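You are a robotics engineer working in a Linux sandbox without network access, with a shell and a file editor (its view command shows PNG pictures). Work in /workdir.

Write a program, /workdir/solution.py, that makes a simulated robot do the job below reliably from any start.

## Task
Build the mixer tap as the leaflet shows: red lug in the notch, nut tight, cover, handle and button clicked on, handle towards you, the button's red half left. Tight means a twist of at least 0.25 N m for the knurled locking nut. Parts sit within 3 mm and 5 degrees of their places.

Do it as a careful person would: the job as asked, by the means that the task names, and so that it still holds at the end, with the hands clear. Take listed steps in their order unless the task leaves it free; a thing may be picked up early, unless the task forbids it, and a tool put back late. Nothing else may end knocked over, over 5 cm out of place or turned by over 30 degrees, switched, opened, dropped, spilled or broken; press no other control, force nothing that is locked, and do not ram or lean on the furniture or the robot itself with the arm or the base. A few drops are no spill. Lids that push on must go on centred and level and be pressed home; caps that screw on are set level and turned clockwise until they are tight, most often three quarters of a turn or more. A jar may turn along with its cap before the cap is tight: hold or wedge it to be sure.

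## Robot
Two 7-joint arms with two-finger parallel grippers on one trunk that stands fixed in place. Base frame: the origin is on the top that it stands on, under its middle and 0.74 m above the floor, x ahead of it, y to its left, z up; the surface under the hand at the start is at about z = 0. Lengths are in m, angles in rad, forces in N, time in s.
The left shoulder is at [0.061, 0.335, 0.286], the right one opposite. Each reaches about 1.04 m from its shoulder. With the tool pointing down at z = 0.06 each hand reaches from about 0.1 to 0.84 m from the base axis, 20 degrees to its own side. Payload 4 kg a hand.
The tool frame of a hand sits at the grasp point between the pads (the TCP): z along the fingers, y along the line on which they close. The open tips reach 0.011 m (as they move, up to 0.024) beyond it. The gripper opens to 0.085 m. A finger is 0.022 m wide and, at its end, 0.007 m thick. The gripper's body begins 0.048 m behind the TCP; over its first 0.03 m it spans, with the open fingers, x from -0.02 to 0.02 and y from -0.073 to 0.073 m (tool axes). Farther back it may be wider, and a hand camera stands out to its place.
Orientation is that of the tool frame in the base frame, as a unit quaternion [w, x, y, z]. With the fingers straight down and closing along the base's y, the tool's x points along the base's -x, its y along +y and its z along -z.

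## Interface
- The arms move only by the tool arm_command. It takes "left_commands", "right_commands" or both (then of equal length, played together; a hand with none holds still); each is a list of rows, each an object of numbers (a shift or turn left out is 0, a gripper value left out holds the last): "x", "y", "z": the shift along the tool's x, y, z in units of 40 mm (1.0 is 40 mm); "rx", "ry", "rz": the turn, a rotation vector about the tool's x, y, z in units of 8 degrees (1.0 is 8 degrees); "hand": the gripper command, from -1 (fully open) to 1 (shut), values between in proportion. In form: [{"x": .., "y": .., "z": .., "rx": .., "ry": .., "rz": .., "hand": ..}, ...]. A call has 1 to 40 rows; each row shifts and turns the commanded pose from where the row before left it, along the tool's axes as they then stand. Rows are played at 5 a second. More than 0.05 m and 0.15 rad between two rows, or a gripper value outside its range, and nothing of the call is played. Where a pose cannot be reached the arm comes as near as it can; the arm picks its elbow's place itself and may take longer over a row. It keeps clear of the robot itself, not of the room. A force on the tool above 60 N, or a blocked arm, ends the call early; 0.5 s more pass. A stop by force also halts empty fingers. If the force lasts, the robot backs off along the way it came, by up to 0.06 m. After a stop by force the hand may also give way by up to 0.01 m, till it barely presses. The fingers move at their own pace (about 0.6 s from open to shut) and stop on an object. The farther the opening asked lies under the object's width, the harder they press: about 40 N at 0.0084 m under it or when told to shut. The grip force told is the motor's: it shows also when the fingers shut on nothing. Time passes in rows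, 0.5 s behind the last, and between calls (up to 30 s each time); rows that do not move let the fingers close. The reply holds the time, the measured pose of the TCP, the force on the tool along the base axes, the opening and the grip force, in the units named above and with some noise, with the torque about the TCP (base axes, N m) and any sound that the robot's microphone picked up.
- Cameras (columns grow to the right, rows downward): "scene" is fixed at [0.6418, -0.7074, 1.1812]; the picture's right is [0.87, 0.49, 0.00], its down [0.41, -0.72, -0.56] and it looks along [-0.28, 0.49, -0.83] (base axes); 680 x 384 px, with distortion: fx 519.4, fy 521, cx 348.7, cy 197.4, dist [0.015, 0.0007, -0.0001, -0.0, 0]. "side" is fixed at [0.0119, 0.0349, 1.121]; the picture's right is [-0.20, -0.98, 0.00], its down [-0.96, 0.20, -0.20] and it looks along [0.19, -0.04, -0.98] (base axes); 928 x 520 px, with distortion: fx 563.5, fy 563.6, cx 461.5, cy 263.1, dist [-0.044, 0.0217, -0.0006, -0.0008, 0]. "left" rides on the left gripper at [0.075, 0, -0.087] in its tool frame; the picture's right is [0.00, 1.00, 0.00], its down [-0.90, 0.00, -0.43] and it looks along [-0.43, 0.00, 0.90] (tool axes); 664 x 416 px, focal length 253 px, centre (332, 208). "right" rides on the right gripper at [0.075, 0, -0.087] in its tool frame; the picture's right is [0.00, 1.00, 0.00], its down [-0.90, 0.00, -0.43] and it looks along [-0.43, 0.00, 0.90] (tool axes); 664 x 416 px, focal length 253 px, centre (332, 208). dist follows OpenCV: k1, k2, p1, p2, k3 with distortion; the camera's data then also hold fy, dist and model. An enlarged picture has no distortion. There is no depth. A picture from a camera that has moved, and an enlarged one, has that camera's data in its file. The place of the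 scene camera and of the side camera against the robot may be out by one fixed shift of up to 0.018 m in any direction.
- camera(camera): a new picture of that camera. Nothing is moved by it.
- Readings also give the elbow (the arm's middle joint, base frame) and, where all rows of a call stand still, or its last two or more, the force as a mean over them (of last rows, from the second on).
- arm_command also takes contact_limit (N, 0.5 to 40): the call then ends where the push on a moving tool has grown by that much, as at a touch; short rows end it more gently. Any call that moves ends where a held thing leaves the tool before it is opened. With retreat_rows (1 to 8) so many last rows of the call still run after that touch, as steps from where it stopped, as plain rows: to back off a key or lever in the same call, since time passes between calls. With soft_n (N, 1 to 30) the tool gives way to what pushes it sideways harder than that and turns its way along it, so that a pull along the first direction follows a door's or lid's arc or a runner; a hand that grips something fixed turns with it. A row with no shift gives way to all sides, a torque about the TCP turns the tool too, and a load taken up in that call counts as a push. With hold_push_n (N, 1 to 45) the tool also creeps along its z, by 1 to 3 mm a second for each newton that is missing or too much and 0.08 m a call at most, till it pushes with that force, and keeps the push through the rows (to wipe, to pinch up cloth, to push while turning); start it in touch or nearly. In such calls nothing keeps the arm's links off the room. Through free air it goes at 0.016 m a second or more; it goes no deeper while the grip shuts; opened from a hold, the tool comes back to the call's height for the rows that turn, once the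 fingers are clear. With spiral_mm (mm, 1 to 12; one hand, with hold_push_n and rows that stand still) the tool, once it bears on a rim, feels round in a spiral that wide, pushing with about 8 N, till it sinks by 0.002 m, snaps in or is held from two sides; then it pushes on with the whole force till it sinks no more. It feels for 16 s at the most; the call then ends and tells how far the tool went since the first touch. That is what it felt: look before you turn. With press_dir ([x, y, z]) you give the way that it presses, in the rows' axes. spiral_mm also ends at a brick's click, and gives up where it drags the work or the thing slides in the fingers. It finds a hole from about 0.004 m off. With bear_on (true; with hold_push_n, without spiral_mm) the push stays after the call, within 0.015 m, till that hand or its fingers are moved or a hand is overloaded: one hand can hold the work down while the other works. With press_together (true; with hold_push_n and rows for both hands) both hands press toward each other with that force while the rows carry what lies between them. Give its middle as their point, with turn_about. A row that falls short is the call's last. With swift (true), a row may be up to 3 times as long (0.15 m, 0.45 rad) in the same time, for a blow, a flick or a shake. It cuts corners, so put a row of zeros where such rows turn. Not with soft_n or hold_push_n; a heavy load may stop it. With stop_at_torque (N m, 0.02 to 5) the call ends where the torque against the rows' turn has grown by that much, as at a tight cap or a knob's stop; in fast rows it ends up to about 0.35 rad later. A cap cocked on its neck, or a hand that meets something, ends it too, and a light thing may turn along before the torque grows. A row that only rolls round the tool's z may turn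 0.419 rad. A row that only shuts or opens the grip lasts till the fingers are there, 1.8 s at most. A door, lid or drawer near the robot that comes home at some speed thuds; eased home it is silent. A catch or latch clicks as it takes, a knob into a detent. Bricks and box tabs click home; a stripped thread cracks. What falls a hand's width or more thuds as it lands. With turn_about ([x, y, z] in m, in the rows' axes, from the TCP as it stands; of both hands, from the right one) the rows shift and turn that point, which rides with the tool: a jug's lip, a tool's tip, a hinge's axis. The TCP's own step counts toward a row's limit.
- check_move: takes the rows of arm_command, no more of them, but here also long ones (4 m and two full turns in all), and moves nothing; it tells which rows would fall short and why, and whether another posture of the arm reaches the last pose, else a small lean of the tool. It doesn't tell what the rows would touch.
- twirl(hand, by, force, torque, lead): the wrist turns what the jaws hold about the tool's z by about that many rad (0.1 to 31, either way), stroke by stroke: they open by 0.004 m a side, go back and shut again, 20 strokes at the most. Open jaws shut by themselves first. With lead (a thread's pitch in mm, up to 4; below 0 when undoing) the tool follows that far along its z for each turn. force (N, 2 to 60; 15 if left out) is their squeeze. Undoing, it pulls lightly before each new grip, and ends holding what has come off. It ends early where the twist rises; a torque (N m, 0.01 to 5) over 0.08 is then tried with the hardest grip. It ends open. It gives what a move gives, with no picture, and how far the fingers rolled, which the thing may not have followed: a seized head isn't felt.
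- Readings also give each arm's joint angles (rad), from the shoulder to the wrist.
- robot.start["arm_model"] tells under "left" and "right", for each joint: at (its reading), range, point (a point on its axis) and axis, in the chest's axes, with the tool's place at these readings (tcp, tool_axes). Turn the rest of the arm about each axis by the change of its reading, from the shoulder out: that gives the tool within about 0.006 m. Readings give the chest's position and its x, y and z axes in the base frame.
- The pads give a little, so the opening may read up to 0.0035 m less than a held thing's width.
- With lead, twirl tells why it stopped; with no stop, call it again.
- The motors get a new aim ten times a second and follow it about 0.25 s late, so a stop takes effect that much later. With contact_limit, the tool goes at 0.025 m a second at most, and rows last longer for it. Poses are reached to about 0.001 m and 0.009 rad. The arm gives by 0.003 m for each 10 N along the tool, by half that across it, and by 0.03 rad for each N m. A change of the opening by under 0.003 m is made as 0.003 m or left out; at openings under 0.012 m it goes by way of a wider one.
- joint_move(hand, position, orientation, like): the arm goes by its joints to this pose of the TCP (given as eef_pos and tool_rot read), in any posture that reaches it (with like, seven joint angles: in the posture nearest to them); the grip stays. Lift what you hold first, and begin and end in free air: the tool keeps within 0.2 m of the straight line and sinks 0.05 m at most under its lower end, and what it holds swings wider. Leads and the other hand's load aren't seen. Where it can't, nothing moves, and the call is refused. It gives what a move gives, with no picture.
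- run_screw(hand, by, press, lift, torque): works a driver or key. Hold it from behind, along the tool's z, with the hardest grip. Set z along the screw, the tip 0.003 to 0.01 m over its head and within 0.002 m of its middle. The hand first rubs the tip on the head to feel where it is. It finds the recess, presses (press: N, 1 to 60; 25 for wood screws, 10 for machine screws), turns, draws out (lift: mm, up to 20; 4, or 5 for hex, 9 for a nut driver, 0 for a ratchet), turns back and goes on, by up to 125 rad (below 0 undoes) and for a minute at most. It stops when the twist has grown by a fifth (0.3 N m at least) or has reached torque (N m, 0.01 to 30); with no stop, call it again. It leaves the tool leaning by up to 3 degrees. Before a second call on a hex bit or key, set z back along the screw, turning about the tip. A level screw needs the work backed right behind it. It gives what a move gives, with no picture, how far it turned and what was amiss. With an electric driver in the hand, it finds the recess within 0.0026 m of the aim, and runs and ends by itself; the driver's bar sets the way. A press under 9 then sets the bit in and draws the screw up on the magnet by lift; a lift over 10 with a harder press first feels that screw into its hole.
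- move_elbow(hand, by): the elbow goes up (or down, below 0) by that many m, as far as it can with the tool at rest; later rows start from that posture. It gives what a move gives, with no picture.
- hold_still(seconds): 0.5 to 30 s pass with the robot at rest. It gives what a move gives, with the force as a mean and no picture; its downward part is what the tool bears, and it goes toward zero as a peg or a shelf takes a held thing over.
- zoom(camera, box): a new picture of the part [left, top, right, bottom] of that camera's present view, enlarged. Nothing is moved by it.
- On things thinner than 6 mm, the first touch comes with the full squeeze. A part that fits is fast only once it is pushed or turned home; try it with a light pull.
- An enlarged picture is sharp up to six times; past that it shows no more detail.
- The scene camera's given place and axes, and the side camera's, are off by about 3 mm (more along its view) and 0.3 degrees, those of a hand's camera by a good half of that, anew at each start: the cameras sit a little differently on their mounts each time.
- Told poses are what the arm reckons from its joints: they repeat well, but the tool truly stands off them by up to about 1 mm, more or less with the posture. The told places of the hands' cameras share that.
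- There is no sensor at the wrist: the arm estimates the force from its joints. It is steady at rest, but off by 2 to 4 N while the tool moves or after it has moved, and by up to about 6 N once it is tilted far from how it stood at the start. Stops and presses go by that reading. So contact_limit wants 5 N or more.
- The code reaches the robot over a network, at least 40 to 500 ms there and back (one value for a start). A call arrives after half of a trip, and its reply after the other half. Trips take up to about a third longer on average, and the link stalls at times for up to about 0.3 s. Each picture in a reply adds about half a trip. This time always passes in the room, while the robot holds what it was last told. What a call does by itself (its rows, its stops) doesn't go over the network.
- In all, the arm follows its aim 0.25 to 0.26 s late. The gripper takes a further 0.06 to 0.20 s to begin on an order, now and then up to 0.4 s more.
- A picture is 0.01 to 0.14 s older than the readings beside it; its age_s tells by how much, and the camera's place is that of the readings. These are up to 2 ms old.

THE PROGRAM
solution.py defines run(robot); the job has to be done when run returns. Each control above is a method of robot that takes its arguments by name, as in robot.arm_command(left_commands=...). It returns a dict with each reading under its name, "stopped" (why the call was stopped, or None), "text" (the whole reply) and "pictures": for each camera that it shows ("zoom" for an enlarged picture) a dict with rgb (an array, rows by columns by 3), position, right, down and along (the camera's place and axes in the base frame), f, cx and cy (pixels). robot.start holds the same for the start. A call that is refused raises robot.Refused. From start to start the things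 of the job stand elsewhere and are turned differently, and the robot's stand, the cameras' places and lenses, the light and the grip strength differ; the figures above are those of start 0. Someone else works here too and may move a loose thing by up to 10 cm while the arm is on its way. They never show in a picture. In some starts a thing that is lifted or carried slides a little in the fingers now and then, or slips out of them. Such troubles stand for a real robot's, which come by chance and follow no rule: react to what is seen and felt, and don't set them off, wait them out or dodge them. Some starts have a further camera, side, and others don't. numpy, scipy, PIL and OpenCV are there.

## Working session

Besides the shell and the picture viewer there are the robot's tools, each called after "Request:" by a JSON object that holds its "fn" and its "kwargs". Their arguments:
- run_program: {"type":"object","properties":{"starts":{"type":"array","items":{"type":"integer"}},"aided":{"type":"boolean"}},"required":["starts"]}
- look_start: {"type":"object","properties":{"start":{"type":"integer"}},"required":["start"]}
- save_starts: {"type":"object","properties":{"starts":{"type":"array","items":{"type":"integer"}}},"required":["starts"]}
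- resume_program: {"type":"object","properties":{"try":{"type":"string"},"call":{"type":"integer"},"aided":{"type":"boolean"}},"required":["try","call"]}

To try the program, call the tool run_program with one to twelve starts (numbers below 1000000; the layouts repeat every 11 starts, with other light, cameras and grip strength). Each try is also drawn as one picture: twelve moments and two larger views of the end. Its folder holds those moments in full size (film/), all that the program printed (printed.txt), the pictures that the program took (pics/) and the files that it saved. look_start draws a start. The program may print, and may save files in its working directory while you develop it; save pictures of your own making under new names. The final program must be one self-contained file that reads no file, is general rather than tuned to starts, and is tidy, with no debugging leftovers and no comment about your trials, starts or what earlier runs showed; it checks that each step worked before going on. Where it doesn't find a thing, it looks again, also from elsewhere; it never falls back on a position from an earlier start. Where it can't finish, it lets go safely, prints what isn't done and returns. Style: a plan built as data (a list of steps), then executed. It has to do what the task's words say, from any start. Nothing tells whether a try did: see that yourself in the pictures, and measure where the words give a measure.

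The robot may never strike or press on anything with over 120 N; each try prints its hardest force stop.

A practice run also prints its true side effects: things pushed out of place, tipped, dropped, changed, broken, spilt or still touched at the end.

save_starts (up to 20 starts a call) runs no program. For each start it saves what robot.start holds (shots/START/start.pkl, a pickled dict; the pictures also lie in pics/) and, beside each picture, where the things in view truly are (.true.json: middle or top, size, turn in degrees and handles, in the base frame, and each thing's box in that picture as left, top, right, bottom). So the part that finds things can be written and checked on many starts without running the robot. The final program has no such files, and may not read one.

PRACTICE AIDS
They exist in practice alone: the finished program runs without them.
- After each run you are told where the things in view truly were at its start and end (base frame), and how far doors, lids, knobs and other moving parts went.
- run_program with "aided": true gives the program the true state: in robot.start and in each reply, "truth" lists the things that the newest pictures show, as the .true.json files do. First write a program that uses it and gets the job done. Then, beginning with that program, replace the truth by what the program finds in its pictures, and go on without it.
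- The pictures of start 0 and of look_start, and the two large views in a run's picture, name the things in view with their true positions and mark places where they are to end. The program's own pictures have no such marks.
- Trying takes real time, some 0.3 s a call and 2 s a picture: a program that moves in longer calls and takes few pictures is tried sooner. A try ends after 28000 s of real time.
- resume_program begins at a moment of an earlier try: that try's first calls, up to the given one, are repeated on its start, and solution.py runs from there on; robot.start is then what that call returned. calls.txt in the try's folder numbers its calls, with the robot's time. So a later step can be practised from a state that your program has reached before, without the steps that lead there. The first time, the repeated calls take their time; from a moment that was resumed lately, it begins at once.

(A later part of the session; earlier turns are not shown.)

```bash
cd /workdir; ls -la runs/031_start20 runs/031_start22 runs/031_start26 runs/031_start31 runs/031_start21| head -80; cat src/10_head.py src/15_colour.py src/20_vision.py
```

```text
runs/031_start20:
total 2712
drwxr-xr-x  4 agent agent    4096 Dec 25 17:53 .
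drwxr-xr-x 62 agent agent    4096 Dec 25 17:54 ..
drwxr-xr-x  2 agent agent    4096 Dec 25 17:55 .link
-rw-r--r--  1 agent agent     576 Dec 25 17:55 log.txt
drwxr-xr-x  2 agent agent    4096 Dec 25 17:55 pics
-rw-r--r--  1 agent agent       0 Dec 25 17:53 printed.txt
-rw-r--r--  1 agent agent   84362 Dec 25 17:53 solution.py
-rw-r--r--  1 agent agent 2668750 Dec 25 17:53 state0.pkl

runs/031_start21:
total 95380
drwxr-xr-x  4 agent agent   12288 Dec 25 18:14 .
drwxr-xr-x 62 agent agent    4096 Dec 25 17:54 ..
-rw-r--r--  1 agent agent   10223 Jan  1  1970 calls.txt
-rw-r--r--  1 agent agent   40175 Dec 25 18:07 f001_sighted_tap.jpg
-rw-r--r--  1 agent agent  829679 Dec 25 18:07 f001_sighted_tap.pkl
-rw-r--r--  1 agent agent   40732 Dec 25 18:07 f002_sighted_tap.jpg
-rw-r--r--  1 agent agent  829679 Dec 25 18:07 f002_sighted_tap.pkl
-rw-r--r--  1 agent agent   40486 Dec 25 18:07 f003_sighted_tap.jpg
-rw-r--r--  1 agent agent  829679 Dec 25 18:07 f003_sighted_tap.pkl
-rw-r--r--  1 agent agent   38777 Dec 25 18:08 f004_sighted_tap.jpg
-rw-r--r--  1 agent agent  829679 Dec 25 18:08 f004_sighted_tap.pkl
-rw-r--r--  1 agent agent   38119 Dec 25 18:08 f005_sighted_tap.jpg
-rw-r--r--  1 agent agent  829679 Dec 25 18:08 f005_sighted_tap.pkl
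-rw-r--r--  1 agent agent   40641 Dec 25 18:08 f006_sighted_tap.jpg
-rw-r--r--  1 agent agent  829679 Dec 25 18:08 f006_sighted_tap.pkl
-rw-r--r--  1 agent agent   40353 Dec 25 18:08 f007_sighted_tap.jpg
-rw-r--r--  1 agent agent  829679 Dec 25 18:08 f007_sighted_tap.pkl
-rw-r--r--  1 agent agent   38494 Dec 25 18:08 f008_sighted_tap.jpg
-rw-r--r--  1 agent agent  829679 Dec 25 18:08 f008_sighted_tap.pkl
-rw-r--r--  1 agent agent   38911 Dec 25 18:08 f009_sighted_tap.jpg
-rw-r--r--  1 agent agent  829679 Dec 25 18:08 f009_sighted_tap.pkl
-rw-r--r--  1 agent agent   38512 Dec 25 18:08 f010_sighted_tap.jpg
-rw-r--r--  1 agent agent  829679 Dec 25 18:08 f010_sighted_tap.pkl
-rw-r--r--  1 agent agent   37255 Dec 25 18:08 f011_lying_gasket.jpg
-rw-r--r--  1 agent agent  829700 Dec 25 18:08 f011_lying_gasket.pkl
-rw-r--r--  1 agent agent   38459 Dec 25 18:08 f012_lying_gasket.jpg
-rw-r--r--  1 agent agent  829700 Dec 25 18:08 f012_lying_gasket.pkl
-rw-r--r--  1 agent agent   29707 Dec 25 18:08 f013_still_gasket.jpg
-rw-r--r--  1 agent agent   44182 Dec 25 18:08 f014_gripped_gasket.jpg
-rw-r--r--  1 agent agent  829830 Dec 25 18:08 f014_gripped_gasket.pkl
-rw-r--r--  1 agent agent   43841 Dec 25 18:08 f015_gripped_gasket.jpg
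-rw-r--r--  1 agent agent  829830 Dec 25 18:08 f015_gripped_gasket.pkl
-rw-r--r--  1 agent agent   35617 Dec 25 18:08 f016_lying_gasket.jpg
-rw-r--r--  1 agent agent  829700 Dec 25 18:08 f016_lying_gasket.pkl
-rw-r--r--  1 agent agent   37967 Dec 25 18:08 f017_lying_gasket.jpg
-rw-r--r--  1 agent agent  829700 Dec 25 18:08 f017_lying_gasket.pkl
-rw-r--r--  1 agent agent   26864 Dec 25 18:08 f018_still_gasket.jpg
-rw-r--r--  1 agent agent   44882 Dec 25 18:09 f019_gripped_gasket.jpg
-rw-r--r--  1 agent agent  829830 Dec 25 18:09 f019_gripped_gasket.pkl
-rw-r--r--  1 agent agent   42915 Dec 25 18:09 f020_seated_gasket.jpg
-rw-r--r--  1 agent agent  829679 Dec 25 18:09 f020_seated_gasket.pkl
-rw-r--r--  1 agent agent   36421 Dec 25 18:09 f021_lying_plinth.jpg
-rw-r--r--  1 agent agent  829700 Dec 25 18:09 f021_lying_plinth.pkl
-rw-r--r--  1 agent agent   27535 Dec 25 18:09 f022_still_plinth.jpg
-rw-r--r--  1 agent agent   43116 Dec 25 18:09 f023_gripped_plinth.jpg
-rw-r--r--  1 agent agent  829830 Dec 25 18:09 f023_gripped_plinth.pkl
-rw-r--r--  1 agent agent   40306 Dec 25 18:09 f024_seated_plinth.jpg
-rw-r--r--  1 agent agent  829679 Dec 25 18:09 f024_seated_plinth.pkl
-rw-r--r--  1 agent agent   35615 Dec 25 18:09 f025_lying_slide.jpg
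-rw-r--r--  1 agent agent  829700 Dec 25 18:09 f025_lying_slide.pkl
-rw-r--r--  1 agent agent   36677 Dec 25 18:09 f026_lying_slide.jpg
-rw-r--r--  1 agent agent  829700 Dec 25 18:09 f026_lying_slide.pkl
-rw-r--r--  1 agent agent   38586 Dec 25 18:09 f027_lying_slide.jpg
-rw-r--r--  1 agent agent  829700 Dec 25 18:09 f027_lying_slide.pkl
-rw-r--r--  1 agent agent   39684 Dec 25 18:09 f028_lying_slide.jpg
-rw-r--r--  1 agent agent  829700 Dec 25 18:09 f028_lying_slide.pkl
-rw-r--r--  1 agent agent   37432 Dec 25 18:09 f029_lying_slide.jpg
-rw-r--r--  1 agent agent  829700 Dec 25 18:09 f029_lying_slide.pkl
-rw-r--r--  1 agent agent   38293 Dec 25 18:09 f030_lying_slide.jpg
-rw-r--r--  1 agent agent  829700 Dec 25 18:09 f030_lying_slide.pkl
-rw-r--r--  1 agent agent   37826 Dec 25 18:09 f031_lying_slide.jpg
-rw-r--r--  1 agent agent  829700 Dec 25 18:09 f031_lying_slide.pkl
-rw-r--r--  1 agent agent   38884 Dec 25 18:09 f032_lying_slide.jpg
-rw-r--r--  1 agent agent  829700 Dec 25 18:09 f032_lying_slide.pkl
-rw-r--r--  1 agent agent   36823 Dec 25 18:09 f033_lying_slide.jpg
-rw-r--r--  1 agent agent  829700 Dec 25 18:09 f033_lying_slide.pkl
-rw-r--r--  1 agent agent   37659 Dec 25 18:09 f034_lying_slide.jpg
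"""Builds the mixer tap of the leaflet with two arms and their hand cameras.

Poses are 4x4 matrices in the base frame. A part's own frame has its origin in the middle of its
underside, z along its axis and x towards its mark: the lug, the spout's nose, the lever, the red half.
"""
from dataclasses import dataclass, replace
from functools import cached_property
from itertools import product

import cv2
import numpy as np
from scipy.optimize import least_squares
from scipy.spatial.transform import Rotation

MM = 1e-3
DEG = np.pi / 180
UP = np.array([0.0, 0.0, 1.0])


class Setback(Exception):
    """A move or a check failed; the step may be tried again."""


class Dropped(Setback):
    """The part isn't in the fingers any more."""


class Missing(Setback):
    """A thing wasn't seen from anywhere."""


# ---------------------------------------------------------------- geometry

def frame(position=(0, 0, 0), rotation=np.eye(3)):
    pose = np.eye(4)
    pose[:3, :3], pose[:3, 3] = rotation, position
    return pose


def twist(six):
    """The pose for a shift (first three values) and a rotation vector (last three)."""
    return frame(six[:3], Rotation.from_rotvec(six[3:]).as_matrix())


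def spin(axis, angle):
    """Rotation matrices about axis 0, 1 or 2, for one angle or an array of them."""
    angle = np.asarray(angle, float)
    i, j = (axis + 1) % 3, (axis + 2) % 3
    matrix = np.zeros(angle.shape + (3, 3))
    matrix[..., axis, axis] = 1
    matrix[..., i, i] = matrix[..., j, j] = np.cos(angle)
    matrix[..., j, i], matrix[..., i, j] = np.sin(angle), -np.sin(angle)
    return matrix


def turned(angle, axis=2):
    return frame(rotation=spin(axis, angle))


def raised(pose, height):
    return frame(UP * height) @ pose


def at_least(poses, height):
    lifted = np.array(poses)
    lifted[..., 2, 3] = np.maximum(lifted[..., 2, 3], height)
    return lifted


def carried(pose, points):
    return np.atleast_2d(points) @ np.swapaxes(pose[..., :3, :3], -1, -2) + pose[..., None, :3, 3]


def unit(vectors):
    return vectors / np.maximum(np.linalg.norm(vectors, axis=-1, keepdims=True), 1e-12)


def wrapped(angle, period=2 * np.pi):
    return (angle + period / 2) % period - period / 2


def heading(pose):
    return np.arctan2(pose[1, 0], pose[0, 0])


def tilt(pose):
    return np.arccos(np.clip(pose[2, 2], -1, 1))


def apart(a, b):
    """Distance and angle between two poses."""
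    return np.linalg.norm(a[:3, 3] - b[:3, 3]), Rotation.from_matrix(a[:3, :3].T @ b[:3, :3]).magnitude()


def halfway(a, b):
    return frame((a[:3, 3] + b[:3, 3]) / 2, Rotation.from_matrix([a[:3, :3], b[:3, :3]]).mean().as_matrix())


def circle(radius, height=0.0, count=72):
    angles = np.linspace(0, 2 * np.pi, count, endpoint=False)
    return np.column_stack([radius * np.cos(angles), radius * np.sin(angles), np.full(count, height)])


def hand_down(position, yaw, pitch=0.0, roll=0.0):
    """The tool pointing down, its camera on the side given by yaw; pitch leans the wrist away from that side."""
    return frame(position, spin(2, yaw) @ np.diag([1.0, -1.0, -1.0]) @ spin(1, pitch) @ spin(0, roll))


def grid(*values):
    """Every combination of the values, one array for each."""
    return [axis.ravel() for axis in np.meshgrid(*values, indexing="ij")]


# ---------------------------------------------------------------- colours

TABLE_COLOUR = np.array([84.0, 100.0, 89.5])


def hues(colours):
    """By how much green outweighs red, and blue (log ratios)."""
    logs = np.log(colours + 4)
    return logs[..., 1] - logs[..., 0], logs[..., 1] - logs[..., 2]


def ramp(values, zero, one):
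    return np.clip((values - zero) / (one - zero), 0, 1)


def colour_gain(rgb, otherwise):
    """The gain that gives the green table its standard colour, if enough of it is in the picture."""
    smooth = cv2.GaussianBlur(rgb.astype(np.float32), (0, 0), 1.5)
    a, b = hues(smooth)
    green = (a > 0) & (b > 0) & (a + b > 0.23) & (a + b < 0.6) & (smooth[..., 1] > 45)
    return TABLE_COLOUR / np.median(smooth[green], axis=0) if green.mean() > 0.1 else otherwise


def table(colours):
    a, b = hues(colours)
    return ramp(np.hypot(np.minimum(a - 0.17, (a - 0.17) / 2), (b - 0.11) / 1.5), 0.11, 0.06) * ramp(b, 0.03, 0.06)


def steel(colours):
    a, b = hues(colours)
    return ramp(np.hypot(a, b / 1.5), 0.25, 0.15) * (1 - table(colours)) * (colours[..., 1] > 0)


def white(colours):
    return steel(colours) * ramp(colours[..., 1], 90, 140)


def black(colours):
    return steel(colours) * ramp(colours[..., 1], 110, 80)


def brass(colours):
    a, b = hues(colours)
    return ramp(b, 0.06, 0.2) * ramp(a, 0.12, 0.04)


def wood(colours):
    a, b = hues(colours)
    return ramp(b, 0.04, 0.14) * ramp(a, -0.03, -0.15)


def no_wood(colours):
    return 1 - wood(colours)


def red(colours):
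    a, b = hues(colours)
    return ramp(-a - np.maximum(b, 0), 0.1, 0.5)


def blue(colours):
    return ramp(-hues(colours)[1], 0.05, 0.3)


# ---------------------------------------------------------------- pictures and edge fitting

ALL, NEAR, FAR = 0, 0.2, -0.6      # arcs of a circle, by the cosine of their ends' angle from the camera's side


@dataclass(frozen=True)
class Outline:
    """The edges that a thing shows from above, in its own frame and in mm."""
    circles: tuple = ()     # radius, height and the arc that shows
    rods: tuple = ()        # radius and end points of cylinders, which show their silhouettes
    lines: tuple = ()       # pairs of end points

    def seen_from(self, eye):
        """Points on the edges and their tangents, for a camera at eye."""
        points, tangents = [], []
        for radius, height, side in self.circles:
            ring = circle(radius * MM, height * MM, int(np.clip(3.5 * radius, 24, 84)))
            ring = ring[np.sign(side) * (unit(ring[:, :2]) @ unit(eye[:2])) >= abs(side)]
            points.append(ring)
            tangents.append(unit(np.cross(UP, ring)))
        lines = [np.array(line) * MM for line in self.lines]
        for radius, *ends in self.rods:
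            ends = np.array(ends) * MM
            axis = unit(ends[1] - ends[0])
            sight = eye - ends[0] - axis * ((eye - ends[0]) @ axis)
            share = radius * MM / np.linalg.norm(sight)
            for sign in (-1, 1) if share < 0.5 else ():
                normal = share * unit(sight) + sign * np.sqrt(1 - share ** 2) * np.cross(axis, unit(sight))
                lines.append(ends + radius * MM * normal)
        for start, end in lines:
            count = int(np.clip(np.linalg.norm(end - start) / MM, 4, 30))
            points.append(np.linspace(start, end, count))
            tangents.append(np.tile(unit(end - start), (count, 1)))
        return np.vstack(points), np.vstack(tangents)


class View:
    """An undistorted picture and the pose of the camera that took it."""

    def __init__(self, rgb, pose, f, centre):
        self.rgb, self.pose, self.f, self.centre = rgb, pose, f, np.array(centre, float)
        self.eye, self.size = pose[:3, 3], np.array(rgb.shape[1::-1])

    @classmethod
    def of(cls, picture, mount, gain):
        axes = Rotation.from_matrix(np.column_stack([picture[key] for key in ("right", "down", "along")]))
        pose = frame(picture["position"], axes.as_matrix()) @ twist(mount)
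        return cls((picture["rgb"] * gain).astype(np.float32), pose, picture["f"], (picture["cx"], picture["cy"]))

    @classmethod
    def from_above(cls, views, pixel=MM):
        """Joins pictures from one place into one that looks straight down, where level circles are round."""
        eye = views[0].eye
        half = int(1.3 * eye[2] / pixel)
        whole = cls(np.zeros((2 * half, 2 * half, 3), np.float32), hand_down(eye, 0), eye[2] / pixel, (half, half))
        for view in views:
            warp = view.lens @ view.pose[:3, :3].T @ whole.pose[:3, :3] @ np.linalg.inv(whole.lens)
            cv2.warpPerspective(view.rgb, warp, whole.rgb.shape[:2], whole.rgb,
                                cv2.INTER_LINEAR | cv2.WARP_INVERSE_MAP, cv2.BORDER_TRANSPARENT)
        return whole

    @property
    def lens(self):
        return np.array([[self.f, 0, self.centre[0]], [0, self.f, self.centre[1]], [0, 0, 1]])

    def project(self, points):
        local = (np.asarray(points) - self.eye) @ self.pose[:3, :3]
        return self.centre + self.f * local[..., :2] / np.maximum(local[..., 2:], 1e-3)

    def ray(self, pixels):
        flat = (np.asarray(pixels, float) - self.centre) / self.f
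        return np.concatenate([flat, np.ones(flat.shape[:-1] + (1,))], axis=-1) @ self.pose[:3, :3].T

    def on_level(self, pixels, height):
        rays = self.ray(pixels)
        return self.eye + rays * (height - self.eye[2]) / rays[..., 2:]

    def holds(self, pixels, margin=2):
        return np.all((pixels >= margin) & (pixels < self.size - margin), axis=-1)

    def sample(self, image, pixels):
        flat = np.asarray(pixels, np.float32).reshape(-1, np.shape(pixels)[-2], 2)
        values = cv2.remap(image, flat, None, cv2.INTER_LINEAR)
        return values.reshape(np.shape(pixels)[:-1] + image.shape[2:])

    def colours(self, points):
        return self.sample(self.smooth, self.project(points))

    @cached_property
    def smooth(self):
        return cv2.GaussianBlur(self.rgb, (0, 0), 1.0)

    @cached_property
    def bare(self):
        return table(self.smooth)

    @cached_property
    def slopes(self):
        """The colour gradients along the columns and rows, in units of the picture's grain."""
        level = np.sqrt(self.smooth + 8)
        across, down = cv2.Sobel(level, cv2.CV_32F, 1, 0), cv2.Sobel(level, cv2.CV_32F, 0, 1)
        size = np.sqrt((across ** 2 + down ** 2).sum(-1))
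        grain = max(np.percentile(size[size > 0], 35), 0.1)
        return across / grain, down / grain

    @cached_property
    def directions(self):
        """Cosine and sine of twice the edge direction, fading to zero where there is no edge."""
        across, down = self.slopes
        xx, yy, xy = (across ** 2).sum(-1), (down ** 2).sum(-1), (across * down).sum(-1)
        return cv2.GaussianBlur(np.dstack([xx - yy, 2 * xy]) / (xx + yy + 16)[..., None], (0, 0), 0.8)

    def passes(self, points, tube):
        """Whether the lines of sight to the points miss an upright tube, given as x, y, top and radius."""
        rays = self.eye - points
        below = (tube[2] - points[:, 2]) / rays[:, 2]
        nearest = np.clip(((tube[:2] - points[:, :2]) * rays[:, :2]).sum(1) / (rays[:, :2] ** 2).sum(1), 0, below)
        return (below < 0) | (np.linalg.norm((points + nearest[:, None] * rays)[:, :2] - tube[:2], axis=1) > tube[3])

    def trace(self, outline, pose, tube=None):
        """The outline's points in view, their pixels, the normals there, and how many points aren't behind the tube."""
        points, tangents = outline.seen_from(np.linalg.solve(pose, np.append(self.eye, 1))[:3])
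        points = carried(pose, points)
        pixels = self.project(points)
        along = unit(self.project(points + tangents @ pose[:3, :3].T * 1e-4) - pixels)
        unhidden = np.ones(len(points), bool) if tube is None else self.passes(points, tube)
        shown = self.holds(pixels) & unhidden
        return points[shown], pixels[shown], along[shown, ::-1] * [1, -1], unhidden.sum()

    def nearest_edges(self, pixels, normals, span):
        """For each pixel, the offset along its normal to the likeliest edge, and the trust in it (0 to 1)."""
        steps = np.arange(-span - 0.5, span + 1, 0.5)
        probes = pixels[:, None] + steps[:, None] * normals[:, None]
        across, down = (self.sample(slope, probes) for slope in self.slopes)
        nx, ny = normals[:, None, :1], normals[:, None, 1:]
        strength = np.linalg.norm(across * nx + down * ny, axis=-1)
        sideways = np.linalg.norm(down * nx - across * ny, axis=-1)
        before, middle, after = strength[:, :-2], strength[:, 1:-1], strength[:, 2:]
        trust = (middle >= before) * (middle > after) * middle ** 2 / (middle ** 2 + 4 * sideways[:, 1:-1] ** 2 + 9)
        best = np.arange(len(pixels)), np.argmax(trust * np.exp(-0.5 * (steps[1:-1] / span) ** 2), axis=1)
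        bend = np.minimum(before[best] - 2 * middle[best] + after[best], -1e-6)
        return steps[1:-1][best[1]] + np.clip(0.25 * (before[best] - after[best]) / bend, -0.5, 0.5), trust[best]


def scan(view, outline, guesses, reach, level=True, tube=None):
    """The guess, shifted by up to reach across the line of sight (or on its level), that best meets the edges."""
    distance = np.linalg.norm(guesses[0][:3, 3] - view.eye)
    span = int(np.ceil(reach * view.f / distance))
    padded = cv2.copyMakeBorder(view.directions, *[span + 1] * 4, cv2.BORDER_CONSTANT)
    windows = np.lib.stride_tricks.sliding_window_view(padded[1:, 1:], (2 * span + 1,) * 2, axis=(0, 1))
    best = (-np.inf, guesses[0])
    for guess in guesses:
        points, pixels, normals, count = view.trace(outline, guess, tube)
        if len(points) < 10:
            continue
        doubled = np.column_stack([normals[:, 0] ** 2 - normals[:, 1] ** 2, 2 * normals[:, 0] * normals[:, 1]])
        score = np.zeros(windows.shape[3:], np.float32)
        for (column, row), (cosine, sine) in zip(np.round(pixels).astype(int), doubled.tolist()):
            score += cosine * windows[row, column, 0] + sine * windows[row, column, 1]
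        _, top, _, where = cv2.minMaxLoc(score / count)
        if top > best[0]:
            middle = points.mean(0)
            pixel = view.project(middle) + np.array(where) - span
            moved = (view.on_level(pixel, middle[2]) if level
                     else view.eye + view.ray(pixel) * ((middle - view.eye) @ view.pose[:3, 2]))
            best = (top, frame(moved - middle) @ guess)
    return best[1]


def refine(view, outline, pose, doubt, tube=None, axes=np.eye(3)):
    """Fits the pose to the edges; doubt holds the spread of its shift along the axes and of its turn about them.

    Returns the pose and the share of the outline that lies on an edge.
    """
    both = np.kron(np.eye(2), axes)
    stiffness, change = both @ np.diag(1 / np.asarray(doubt, float) ** 2) @ both.T, np.zeros(6)
    for span in (4, 4, 3, 3, 2, 2, 2, 1.5):
        points, pixels, normals, _ = view.trace(outline, pose, tube)
        if len(points) < 10:
            return pose, 0.0
        offsets, trust = view.nearest_edges(pixels, normals, span)
        pivot = points.mean(0)
        pull = np.stack([((view.project(points + step) - pixels) * normals).sum(-1) / 1e-5
                         for step in np.eye(3) * 1e-5], axis=-1)
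        rows = np.hstack([pull, np.cross(points - pivot, pull)])
        weighted = rows.T * (trust / (1 + (3 * offsets / span) ** 2))
        step = np.linalg.solve(weighted @ rows + stiffness, weighted @ offsets - stiffness @ change)
        change += step
        pose = frame(pivot) @ twist(step) @ frame(-pivot) @ pose
    return pose, float(np.mean(trust * (np.abs(offsets) < 1.2)))
```

```bash
cd /workdir; cat src/30_parts.py
```

```text
# ---------------------------------------------------------------- the parts

def ring(radius, height):
    return circle(radius, height, 24)


def bar(start, end):
    return np.linspace(start, end, 24)


def mirrored(start, end):
    """A line and its mirror image on the part's other side."""
    return (start, end), (np.multiply(start, (1, -1, 1)), np.multiply(end, (1, -1, 1)))


def rectangle(x, y, height):
    """The sides of a level rectangle, short of its corners."""
    return (*mirrored((-0.85 * x, y, height), (0.85 * x, y, height)),
            *(((end, -0.85 * y, height), (end, 0.85 * y, height)) for end in (x, -x)))


def sectors(middles, reach):
    return tuple(middle + turn for middle in middles for turn in range(-reach, reach + 1, 15))


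@dataclass(frozen=True)
class Grip:
    """A way to hold a part; lengths are in mm, angles in degrees."""
    width: float
    tips: float                         # height of the fingers' lowest corner in the part's frame
    turns: tuple = tuple(range(0, 360, 15))
    lean: float = 24
    offset: float = 0                   # of the TCP from the part's axis, along the line of closing
    ahead: float = 0                    # of the TCP from the part's axis, along the part's x
    play: float = 16                    # how much wider the fingers come and go
    felt: bool = False                  # a thin part: the tips first touch what it lies on
    rolls: bool = False                 # the part may roll between the pads, and the hand's camera can see it
    outline: Outline = None             # what still shows truly, if the fingers hide edges or are mirrored in them

    @property
    def opening(self):
        return (self.width + self.play) * MM

    def poses(self):
        """Tool poses in the part's frame, and the lean of each."""
        turns, leans = grid(np.array(self.turns) * DEG, np.unique(np.linspace(-self.lean, self.lean, 7)) * DEG)
        to_low_corner = 17 * np.sin(leans) * self.felt
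        heights = self.tips + (11 - np.abs(to_low_corner)) * np.abs(np.sin(leans))
        return np.array([hand_down(np.array([self.ahead, 0, height]) * MM, turn, lean)
                         @ frame((aside * MM, self.offset * MM, -tip_reach(self.width * MM)))
                         for turn, lean, aside, height in zip(turns, leans, to_low_corner, heights)]), leans


@dataclass(frozen=True, eq=False)
class Kind:
    """How one sort of part looks and is held when it lies in one way; lengths are in mm and in its own frame."""
    name: str
    radius: float
    height: float
    outline: Outline
    paints: tuple                       # colour tests, each with the points at which it holds
    grip: Grip = None
    steering: Grip = None               # for turning it on the tap, if that isn't done by the same grip
    marks: tuple = ()                   # paints that tell which way the part is turned
    limb: tuple = ()                    # balls that cover what stands out from the round body
    rise: float = 0                     # of its origin above the table
    tip: float = 0                      # degrees by which its x dips
    ground: tuple = ()                  # paints of what it lies on

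    @property
    def top(self):
        return np.array([0, 0, self.outline.circles[0][1] * MM])

    @property
    def stance(self):
        return frame(UP * self.rise * MM, spin(1, self.tip * DEG))

    @property
    def limb_balls(self):
        return np.reshape(self.limb, (-1, 4)) * MM


def on_rest(kind, grip):
    """The thin ring as it lies on the rest's two rails, its x along them."""
    rails = (*mirrored((-14, 11, 0), (14, 11, 0)), *mirrored((-9, 16, 0), (9, 16, 0)))
    beside = np.vstack([bar((-32, y, -14), (32, y, -14)) for y in (-30, 30)])
    return replace(kind, rise=14, grip=grip, outline=replace(kind.outline, lines=rails),
                   ground=((wood, ring(8, 0)), (no_wood, beside)))


BLOCK = Outline(lines=rectangle(54.5, 74.5, 30))
BODY = Kind("tap body", 20.6, 118,
            Outline(((19.45, 118, ALL), (18.1, 118, ALL), (17.1, 117, ALL), (20.45, 116.4, ALL), (20.6, 106, NEAR))),
            ((brass, ring(18.8, 118)), (brass, ring(9, 118))))
GASKET = Kind("gasket", 28, 4, Outline(((28, 4, ALL), (22.3, 4, ALL), (21.05, 2.8, ALL), (28, 0, NEAR))),
              ((black, ring(25, 4)),), Grip(9, 0, offset=23, play=8, felt=True),
              ground=((no_wood, ring(8, 4)),))
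PLINTH = Kind("plinth ring", 29, 13, Outline(((26, 13, ALL), (21.1, 13, ALL), (29, 10.1, ALL))),
              ((steel, ring(23.5, 13)),), Grip(58, 1.2), ground=((no_wood, ring(8, 13)),))
SLIDE = Kind("slide ring", 26, 4.5, Outline(((26, 4.5, ALL), (22.3, 4.5, ALL), (21.05, 3.3, ALL), (26, 0, NEAR))),
             ((white, ring(24, 4.5)),), Grip(52, 0, felt=True), ground=((no_wood, ring(8, 4)),))
SPOUT = Kind("spout", 26, 50, Outline(((26.2, 50, ALL), (21.2, 50, ALL)), rods=((8.5, (37, 0, 27), (130, 0, 54.5)),)),
             ((steel, ring(23.5, 50)),), Grip(52, 20, sectors((0, 180), 30), lean=30),
             steering=Grip(21, 30, (0, 180), ahead=85), marks=((steel, bar((45, 0, 33), (130, 0, 57))),),
             limb=(*np.linspace((40, 0, 28, 10), (160, 0, 63, 10), 8), (169, 0, 56, 10), (169, 0, 41, 10)),
             rise=0.5, tip=1)
BARREL = Outline(((12, 54.6, NEAR), (10.8, 55.8, NEAR), (16.5, 40, NEAR), (12, 40, NEAR)),
                 ((16.5, (0, 0, 3), (0, 0, 39)), (12, (0, 0, 41), (0, 0, 54))))
CARTRIDGE = Kind("cartridge", 16.5, 72,
                 Outline(((12, 55, ALL), *BARREL.circles[2:]), BARREL.rods, rectangle(4.45, 4.45, 71.2)),
                 ((white, ring(9, 56)), (blue, ring(14.5, 40))),
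                 Grip(9, 57, (0, 90, 180, 270), lean=36, outline=BARREL),
                 marks=((red, bar((18.2, -3.5, 40), (18.2, 3.5, 40))),))
NUT = Kind("nut", 24.8, 15, Outline(((23.8, 15, ALL), (13, 15, ALL), (24.8, 14, ALL))),
           ((brass, ring(18.5, 15)),), Grip(49.6, 2.5, lean=30))
DOME = Kind("dome cover", 28.8, 24.5, Outline(((26.5, 20.5, ALL), (13.4, 24.5, ALL))),
            ((steel, ring(19, 23.5)),), Grip(57.6, 2.5))
LEVER = mirrored((25, 7.15, 18.7), (80, 7.15, 30.7))
HANDLE = Kind("handle", 20, 28, Outline(((19.5, 20.5, ALL), (4, 27.1, ALL)), lines=LEVER),
              ((steel, ring(12, 22)), (white, ring(1.5, 28))),
              Grip(40, 3.5, sectors((0, 180), 30), lean=30, rolls=True,
                   outline=Outline(((4, 27.1, ALL), (4, 22, NEAR), (19.1, 21.1, FAR), (20, 0.7, NEAR)),
                                   ((4, (0, 0, 22), (0, 0, 27)),), LEVER)),
              marks=((steel, bar((28, 0, 20), (82, 0, 32))),),
              limb=tuple(np.linspace((28, 0, 16, 8), (82, 0, 28, 8), 5)))
BUTTON = Kind("button", 10, 11.5,
              Outline(((8.3, 11.5, ALL), (10, 9.5, ALL), (10, 0, NEAR)), lines=(((0, -7, 11.5), (0, 7, 11.5)),)),
              ((lambda c: red(c) + blue(c), ring(5, 11.5)),), Grip(20, 1.5, rolls=True),
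              marks=((red, bar((3, -6, 11.5), (3, 6, 11.5))), (blue, bar((-3, -6, 11.5), (-3, 6, 11.5)))))
KINDS = (BODY, GASKET, on_rest(GASKET, GASKET.grip), PLINTH, SLIDE, on_rest(SLIDE, Grip(52, -6, sectors((0, 180), 15))),
         SPOUT, replace(SPOUT, rise=5.4, tip=12.3), CARTRIDGE, NUT, DOME, HANDLE, BUTTON)


# ---------------------------------------------------------------- finding the parts in pictures

@dataclass
class Sighting:
    kind: Kind
    pose: np.ndarray
    score: float
    eye: np.ndarray

    @property
    def top(self):
        return carried(self.pose, self.kind.top)[0]

    def miss(self, points):
        """By how much the line of sight misses the nearest of the points."""
        return np.linalg.norm(np.cross(points - self.eye, unit(self.top - self.eye)), axis=-1).min()


def painted(view, paints, poses):
    """How well the picture's colours agree with the paints, from 0 to 1, for a pose or an array of poses."""
    agreement = 1.0
    for test, points in paints:
        colours = view.colours(carried(poses, points * MM))
        shown = colours[..., 1] > 0
        agreement = agreement * (test(colours) * shown).sum(-1) / np.maximum(shown.sum(-1), len(points) / 3)
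    return agreement


def turns_of(view, kind, pose, paints):
    """The pose turned about the vertical in the ways that suit the paints; a mark out of sight faces away."""
    pivot, angles = carried(pose, kind.top)[0], np.arange(0, 360, 3) * DEG
    poses = np.array([frame(pivot) @ turned(angle) @ frame(-pivot) @ pose for angle in angles])
    agreement = painted(view, paints, poses)
    if agreement.max() < 0.15:
        agreement = poses[:, :2, 0] @ unit((pivot - view.eye)[:2])
    best = np.argsort(-agreement)[:90 if kind.limb else 30]
    return poses[best[agreement[best] >= (0.6 if kind.limb else 0.85) * agreement.max()]]


def lying(view, kind, guess, reach):
    """Fits a part that lies within reach of the guess, turned any way."""
    pose = scan(view, Outline(kind.outline.circles), [guess], reach)
    if kind.marks or kind.rise:
        pose = scan(view, kind.outline, turns_of(view, kind, pose, kind.marks or kind.ground), 2 * MM)
    rocking = 0.02 if kind.tip else 1e-4
    pose, quality = refine(view, kind.outline, pose, (3 * MM, 3 * MM, 0.3 * MM, rocking, rocking, 0.05))
    paints = kind.paints + kind.ground + (kind.marks if kind.limb else ())
    return Sighting(kind, pose, quality * painted(view, paints, pose), view.eye)


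def round_spots(view, kind, count=7):
    """Poses at which a view from above shows circles as large as the kind's first two, with table around them."""
    top = carried(kind.stance, kind.top)[0]
    scale = view.f / (view.eye[2] - top[2]) * MM
    radii = [radius * scale for radius, _, side in kind.outline.circles[:2] if side == ALL]
    half = int(max(radii)) + 3
    across, down = np.meshgrid(*[np.arange(-half, half + 1.0)] * 2)
    distance, angle = np.hypot(across, down), np.arctan2(down, across)
    band = sum(np.exp(-0.5 * (distance - radius) ** 2) for radius in radii)
    response = sum(cv2.filter2D(view.directions[..., axis], -1, band * wave(2 * angle) / band.sum())
                   for axis, wave in enumerate((np.cos, np.sin)))
    response *= ramp(cv2.blur(view.bare, (220, 220)), 0.03, 0.15)
    for _ in range(count):
        _, strength, _, pixel = cv2.minMaxLoc(response)
        if strength > 0.15:
            yield frame(view.on_level(pixel, top[2]) - top) @ kind.stance
        cv2.circle(response, pixel, 12, 0, -1)


def sightings(view, names):
    found = [lying(view, kind, guess, 2 * MM) for kind in KINDS if kind.name in names
             for guess in round_spots(view, kind)]
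    return [sighting for sighting in found if sighting.score > 0.2]


def agreed(found, names):
    """At most one sighting for each entry of names: those that most views agree on, no two on the same spot."""
    groups = []
    for sighting in sorted(found, key=lambda each: -each.score):
        group = next((group for group in groups if group[0].kind is sighting.kind
                      and np.linalg.norm(group[0].top - sighting.top) < 14 * MM), None)
        if group is None:
            groups.append([sighting])
        elif all(other.eye is not sighting.eye for other in group):
            group.append(sighting)
    names, chosen = list(names), []
    for group in sorted(groups, key=lambda group: -sum(each.score ** 2 for each in group)):
        best = group[0]
        if best.kind.name in names and best.score > 0.35 and all(best.miss(other.top) > 18 * MM for other in chosen):
            names.remove(best.kind.name)
            chosen.append(best)
    return chosen


def sighted(view, kind, guess, reach):
    """Fits an upright part at close range, where its size tells how far away it is."""
    away = unit(carried(guess, kind.top)[0] - view.eye)
    guesses = [frame(away * depth) @ guess for depth in np.arange(-reach, reach, 1.5 * MM)]
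    pose = scan(view, kind.outline, guesses, reach, level=False)
    return refine(view, kind.outline, pose, (5 * MM, 5 * MM, 5 * MM, 1e-5, 1e-5, 1e-5))


def gripped(view, kind, expected, tool):
    """Fits a part between the fingers: it may have slid along their pads, or turned on them."""
    outline, axes, rolls = kind.grip.outline or kind.outline, tool[:3, :3], kind.grip.rolls
    pivot = tool[:3, 3] + axes[:, 2] * (tip_reach(kind.grip.width * MM) - 7 * MM)
    doubt, fits = (2 * MM, 2 * MM, 2 * MM, 0.003, 0.03, 0.03 if rolls else 1e-4), []
    for lean in 0, -3, 3, -7, 7, -12, 12:
        tipped = twist(np.append([0, 0, 0], axes[:, 1] * lean * DEG)) @ frame(-pivot) @ expected
        guesses = [frame(pivot + unit(pivot - view.eye) * depth * MM) @ tipped for depth in (0, -2, 2, -4, 4, -7, 7)]
        pose = scan(view, replace(outline, lines=()), guesses, 8 * MM, level=False)
        if rolls:
            pose = scan(view, outline, [pose @ turned(angle * DEG) for angle in range(-16, 17, 2)], 0.5 * MM, level=False)
        fits.append(refine(view, outline, pose, doubt, axes=axes))
    fits.append(refine(view, outline, expected, doubt, axes=axes))
    return max(fits, key=lambda fit: fit[1] - 0.6 * apart(fit[0], expected)[1])


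def seated(view, kind, expected, reach):
    """Fits a part on the tap's axis, up to reach above its place, where it may also hang aslant or on the rim."""
    tube = np.append(expected[:2, 3], [BODY.height * MM, 20.5 * MM])
    level = [raised(expected, height) for height in np.arange(-3 * MM, reach, 1.5 * MM)]
    aslant = [guess @ twist((0, 0, 0, *turn)) for guess in level[3::2] for turn in circle(9 * DEG, count=8)]
    hooked = [raised(expected, tube[2] - tube[3] * np.tan(slope) - expected[2, 3]) @ twist((0, 0, 0, *turn))
              for slope in np.array([14, 19, 24, 29]) * DEG for turn in circle(slope, count=24)]
    fits = []
    for guesses in level[:8], level + aslant, hooked:
        pose = scan(view, Outline(kind.outline.circles), guesses, (0.7 + 1.5 * (guesses is hooked)) * MM, tube=tube)
        if kind.marks:
            pose = scan(view, kind.outline, turns_of(view, kind, pose, kind.marks), 0.5 * MM, tube=tube)
        rocking, aside = 0.01 + tilt(pose) / 4, (0.3 + 2 * tilt(pose)) * MM
        fits.append(refine(view, kind.outline, pose, (aside, aside, 2 * MM, rocking, rocking, 0.05), tube))
        if fits[0][1] > 0.5:
            break
    return max(fits, key=lambda fit: fit[1])


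def swivelled(view, kind, expected):
    """Fits the heading of a part of which only the limb shows."""
    outline = replace(kind.outline, circles=())
    pose = scan(view, outline, [expected @ turned(angle) for angle in np.arange(0, 360, 0.5) * DEG], 0.2 * MM)
    return pose, refine(view, outline, pose, (MM, MM, MM, 0.01, 0.01, 0.01))[1]
```

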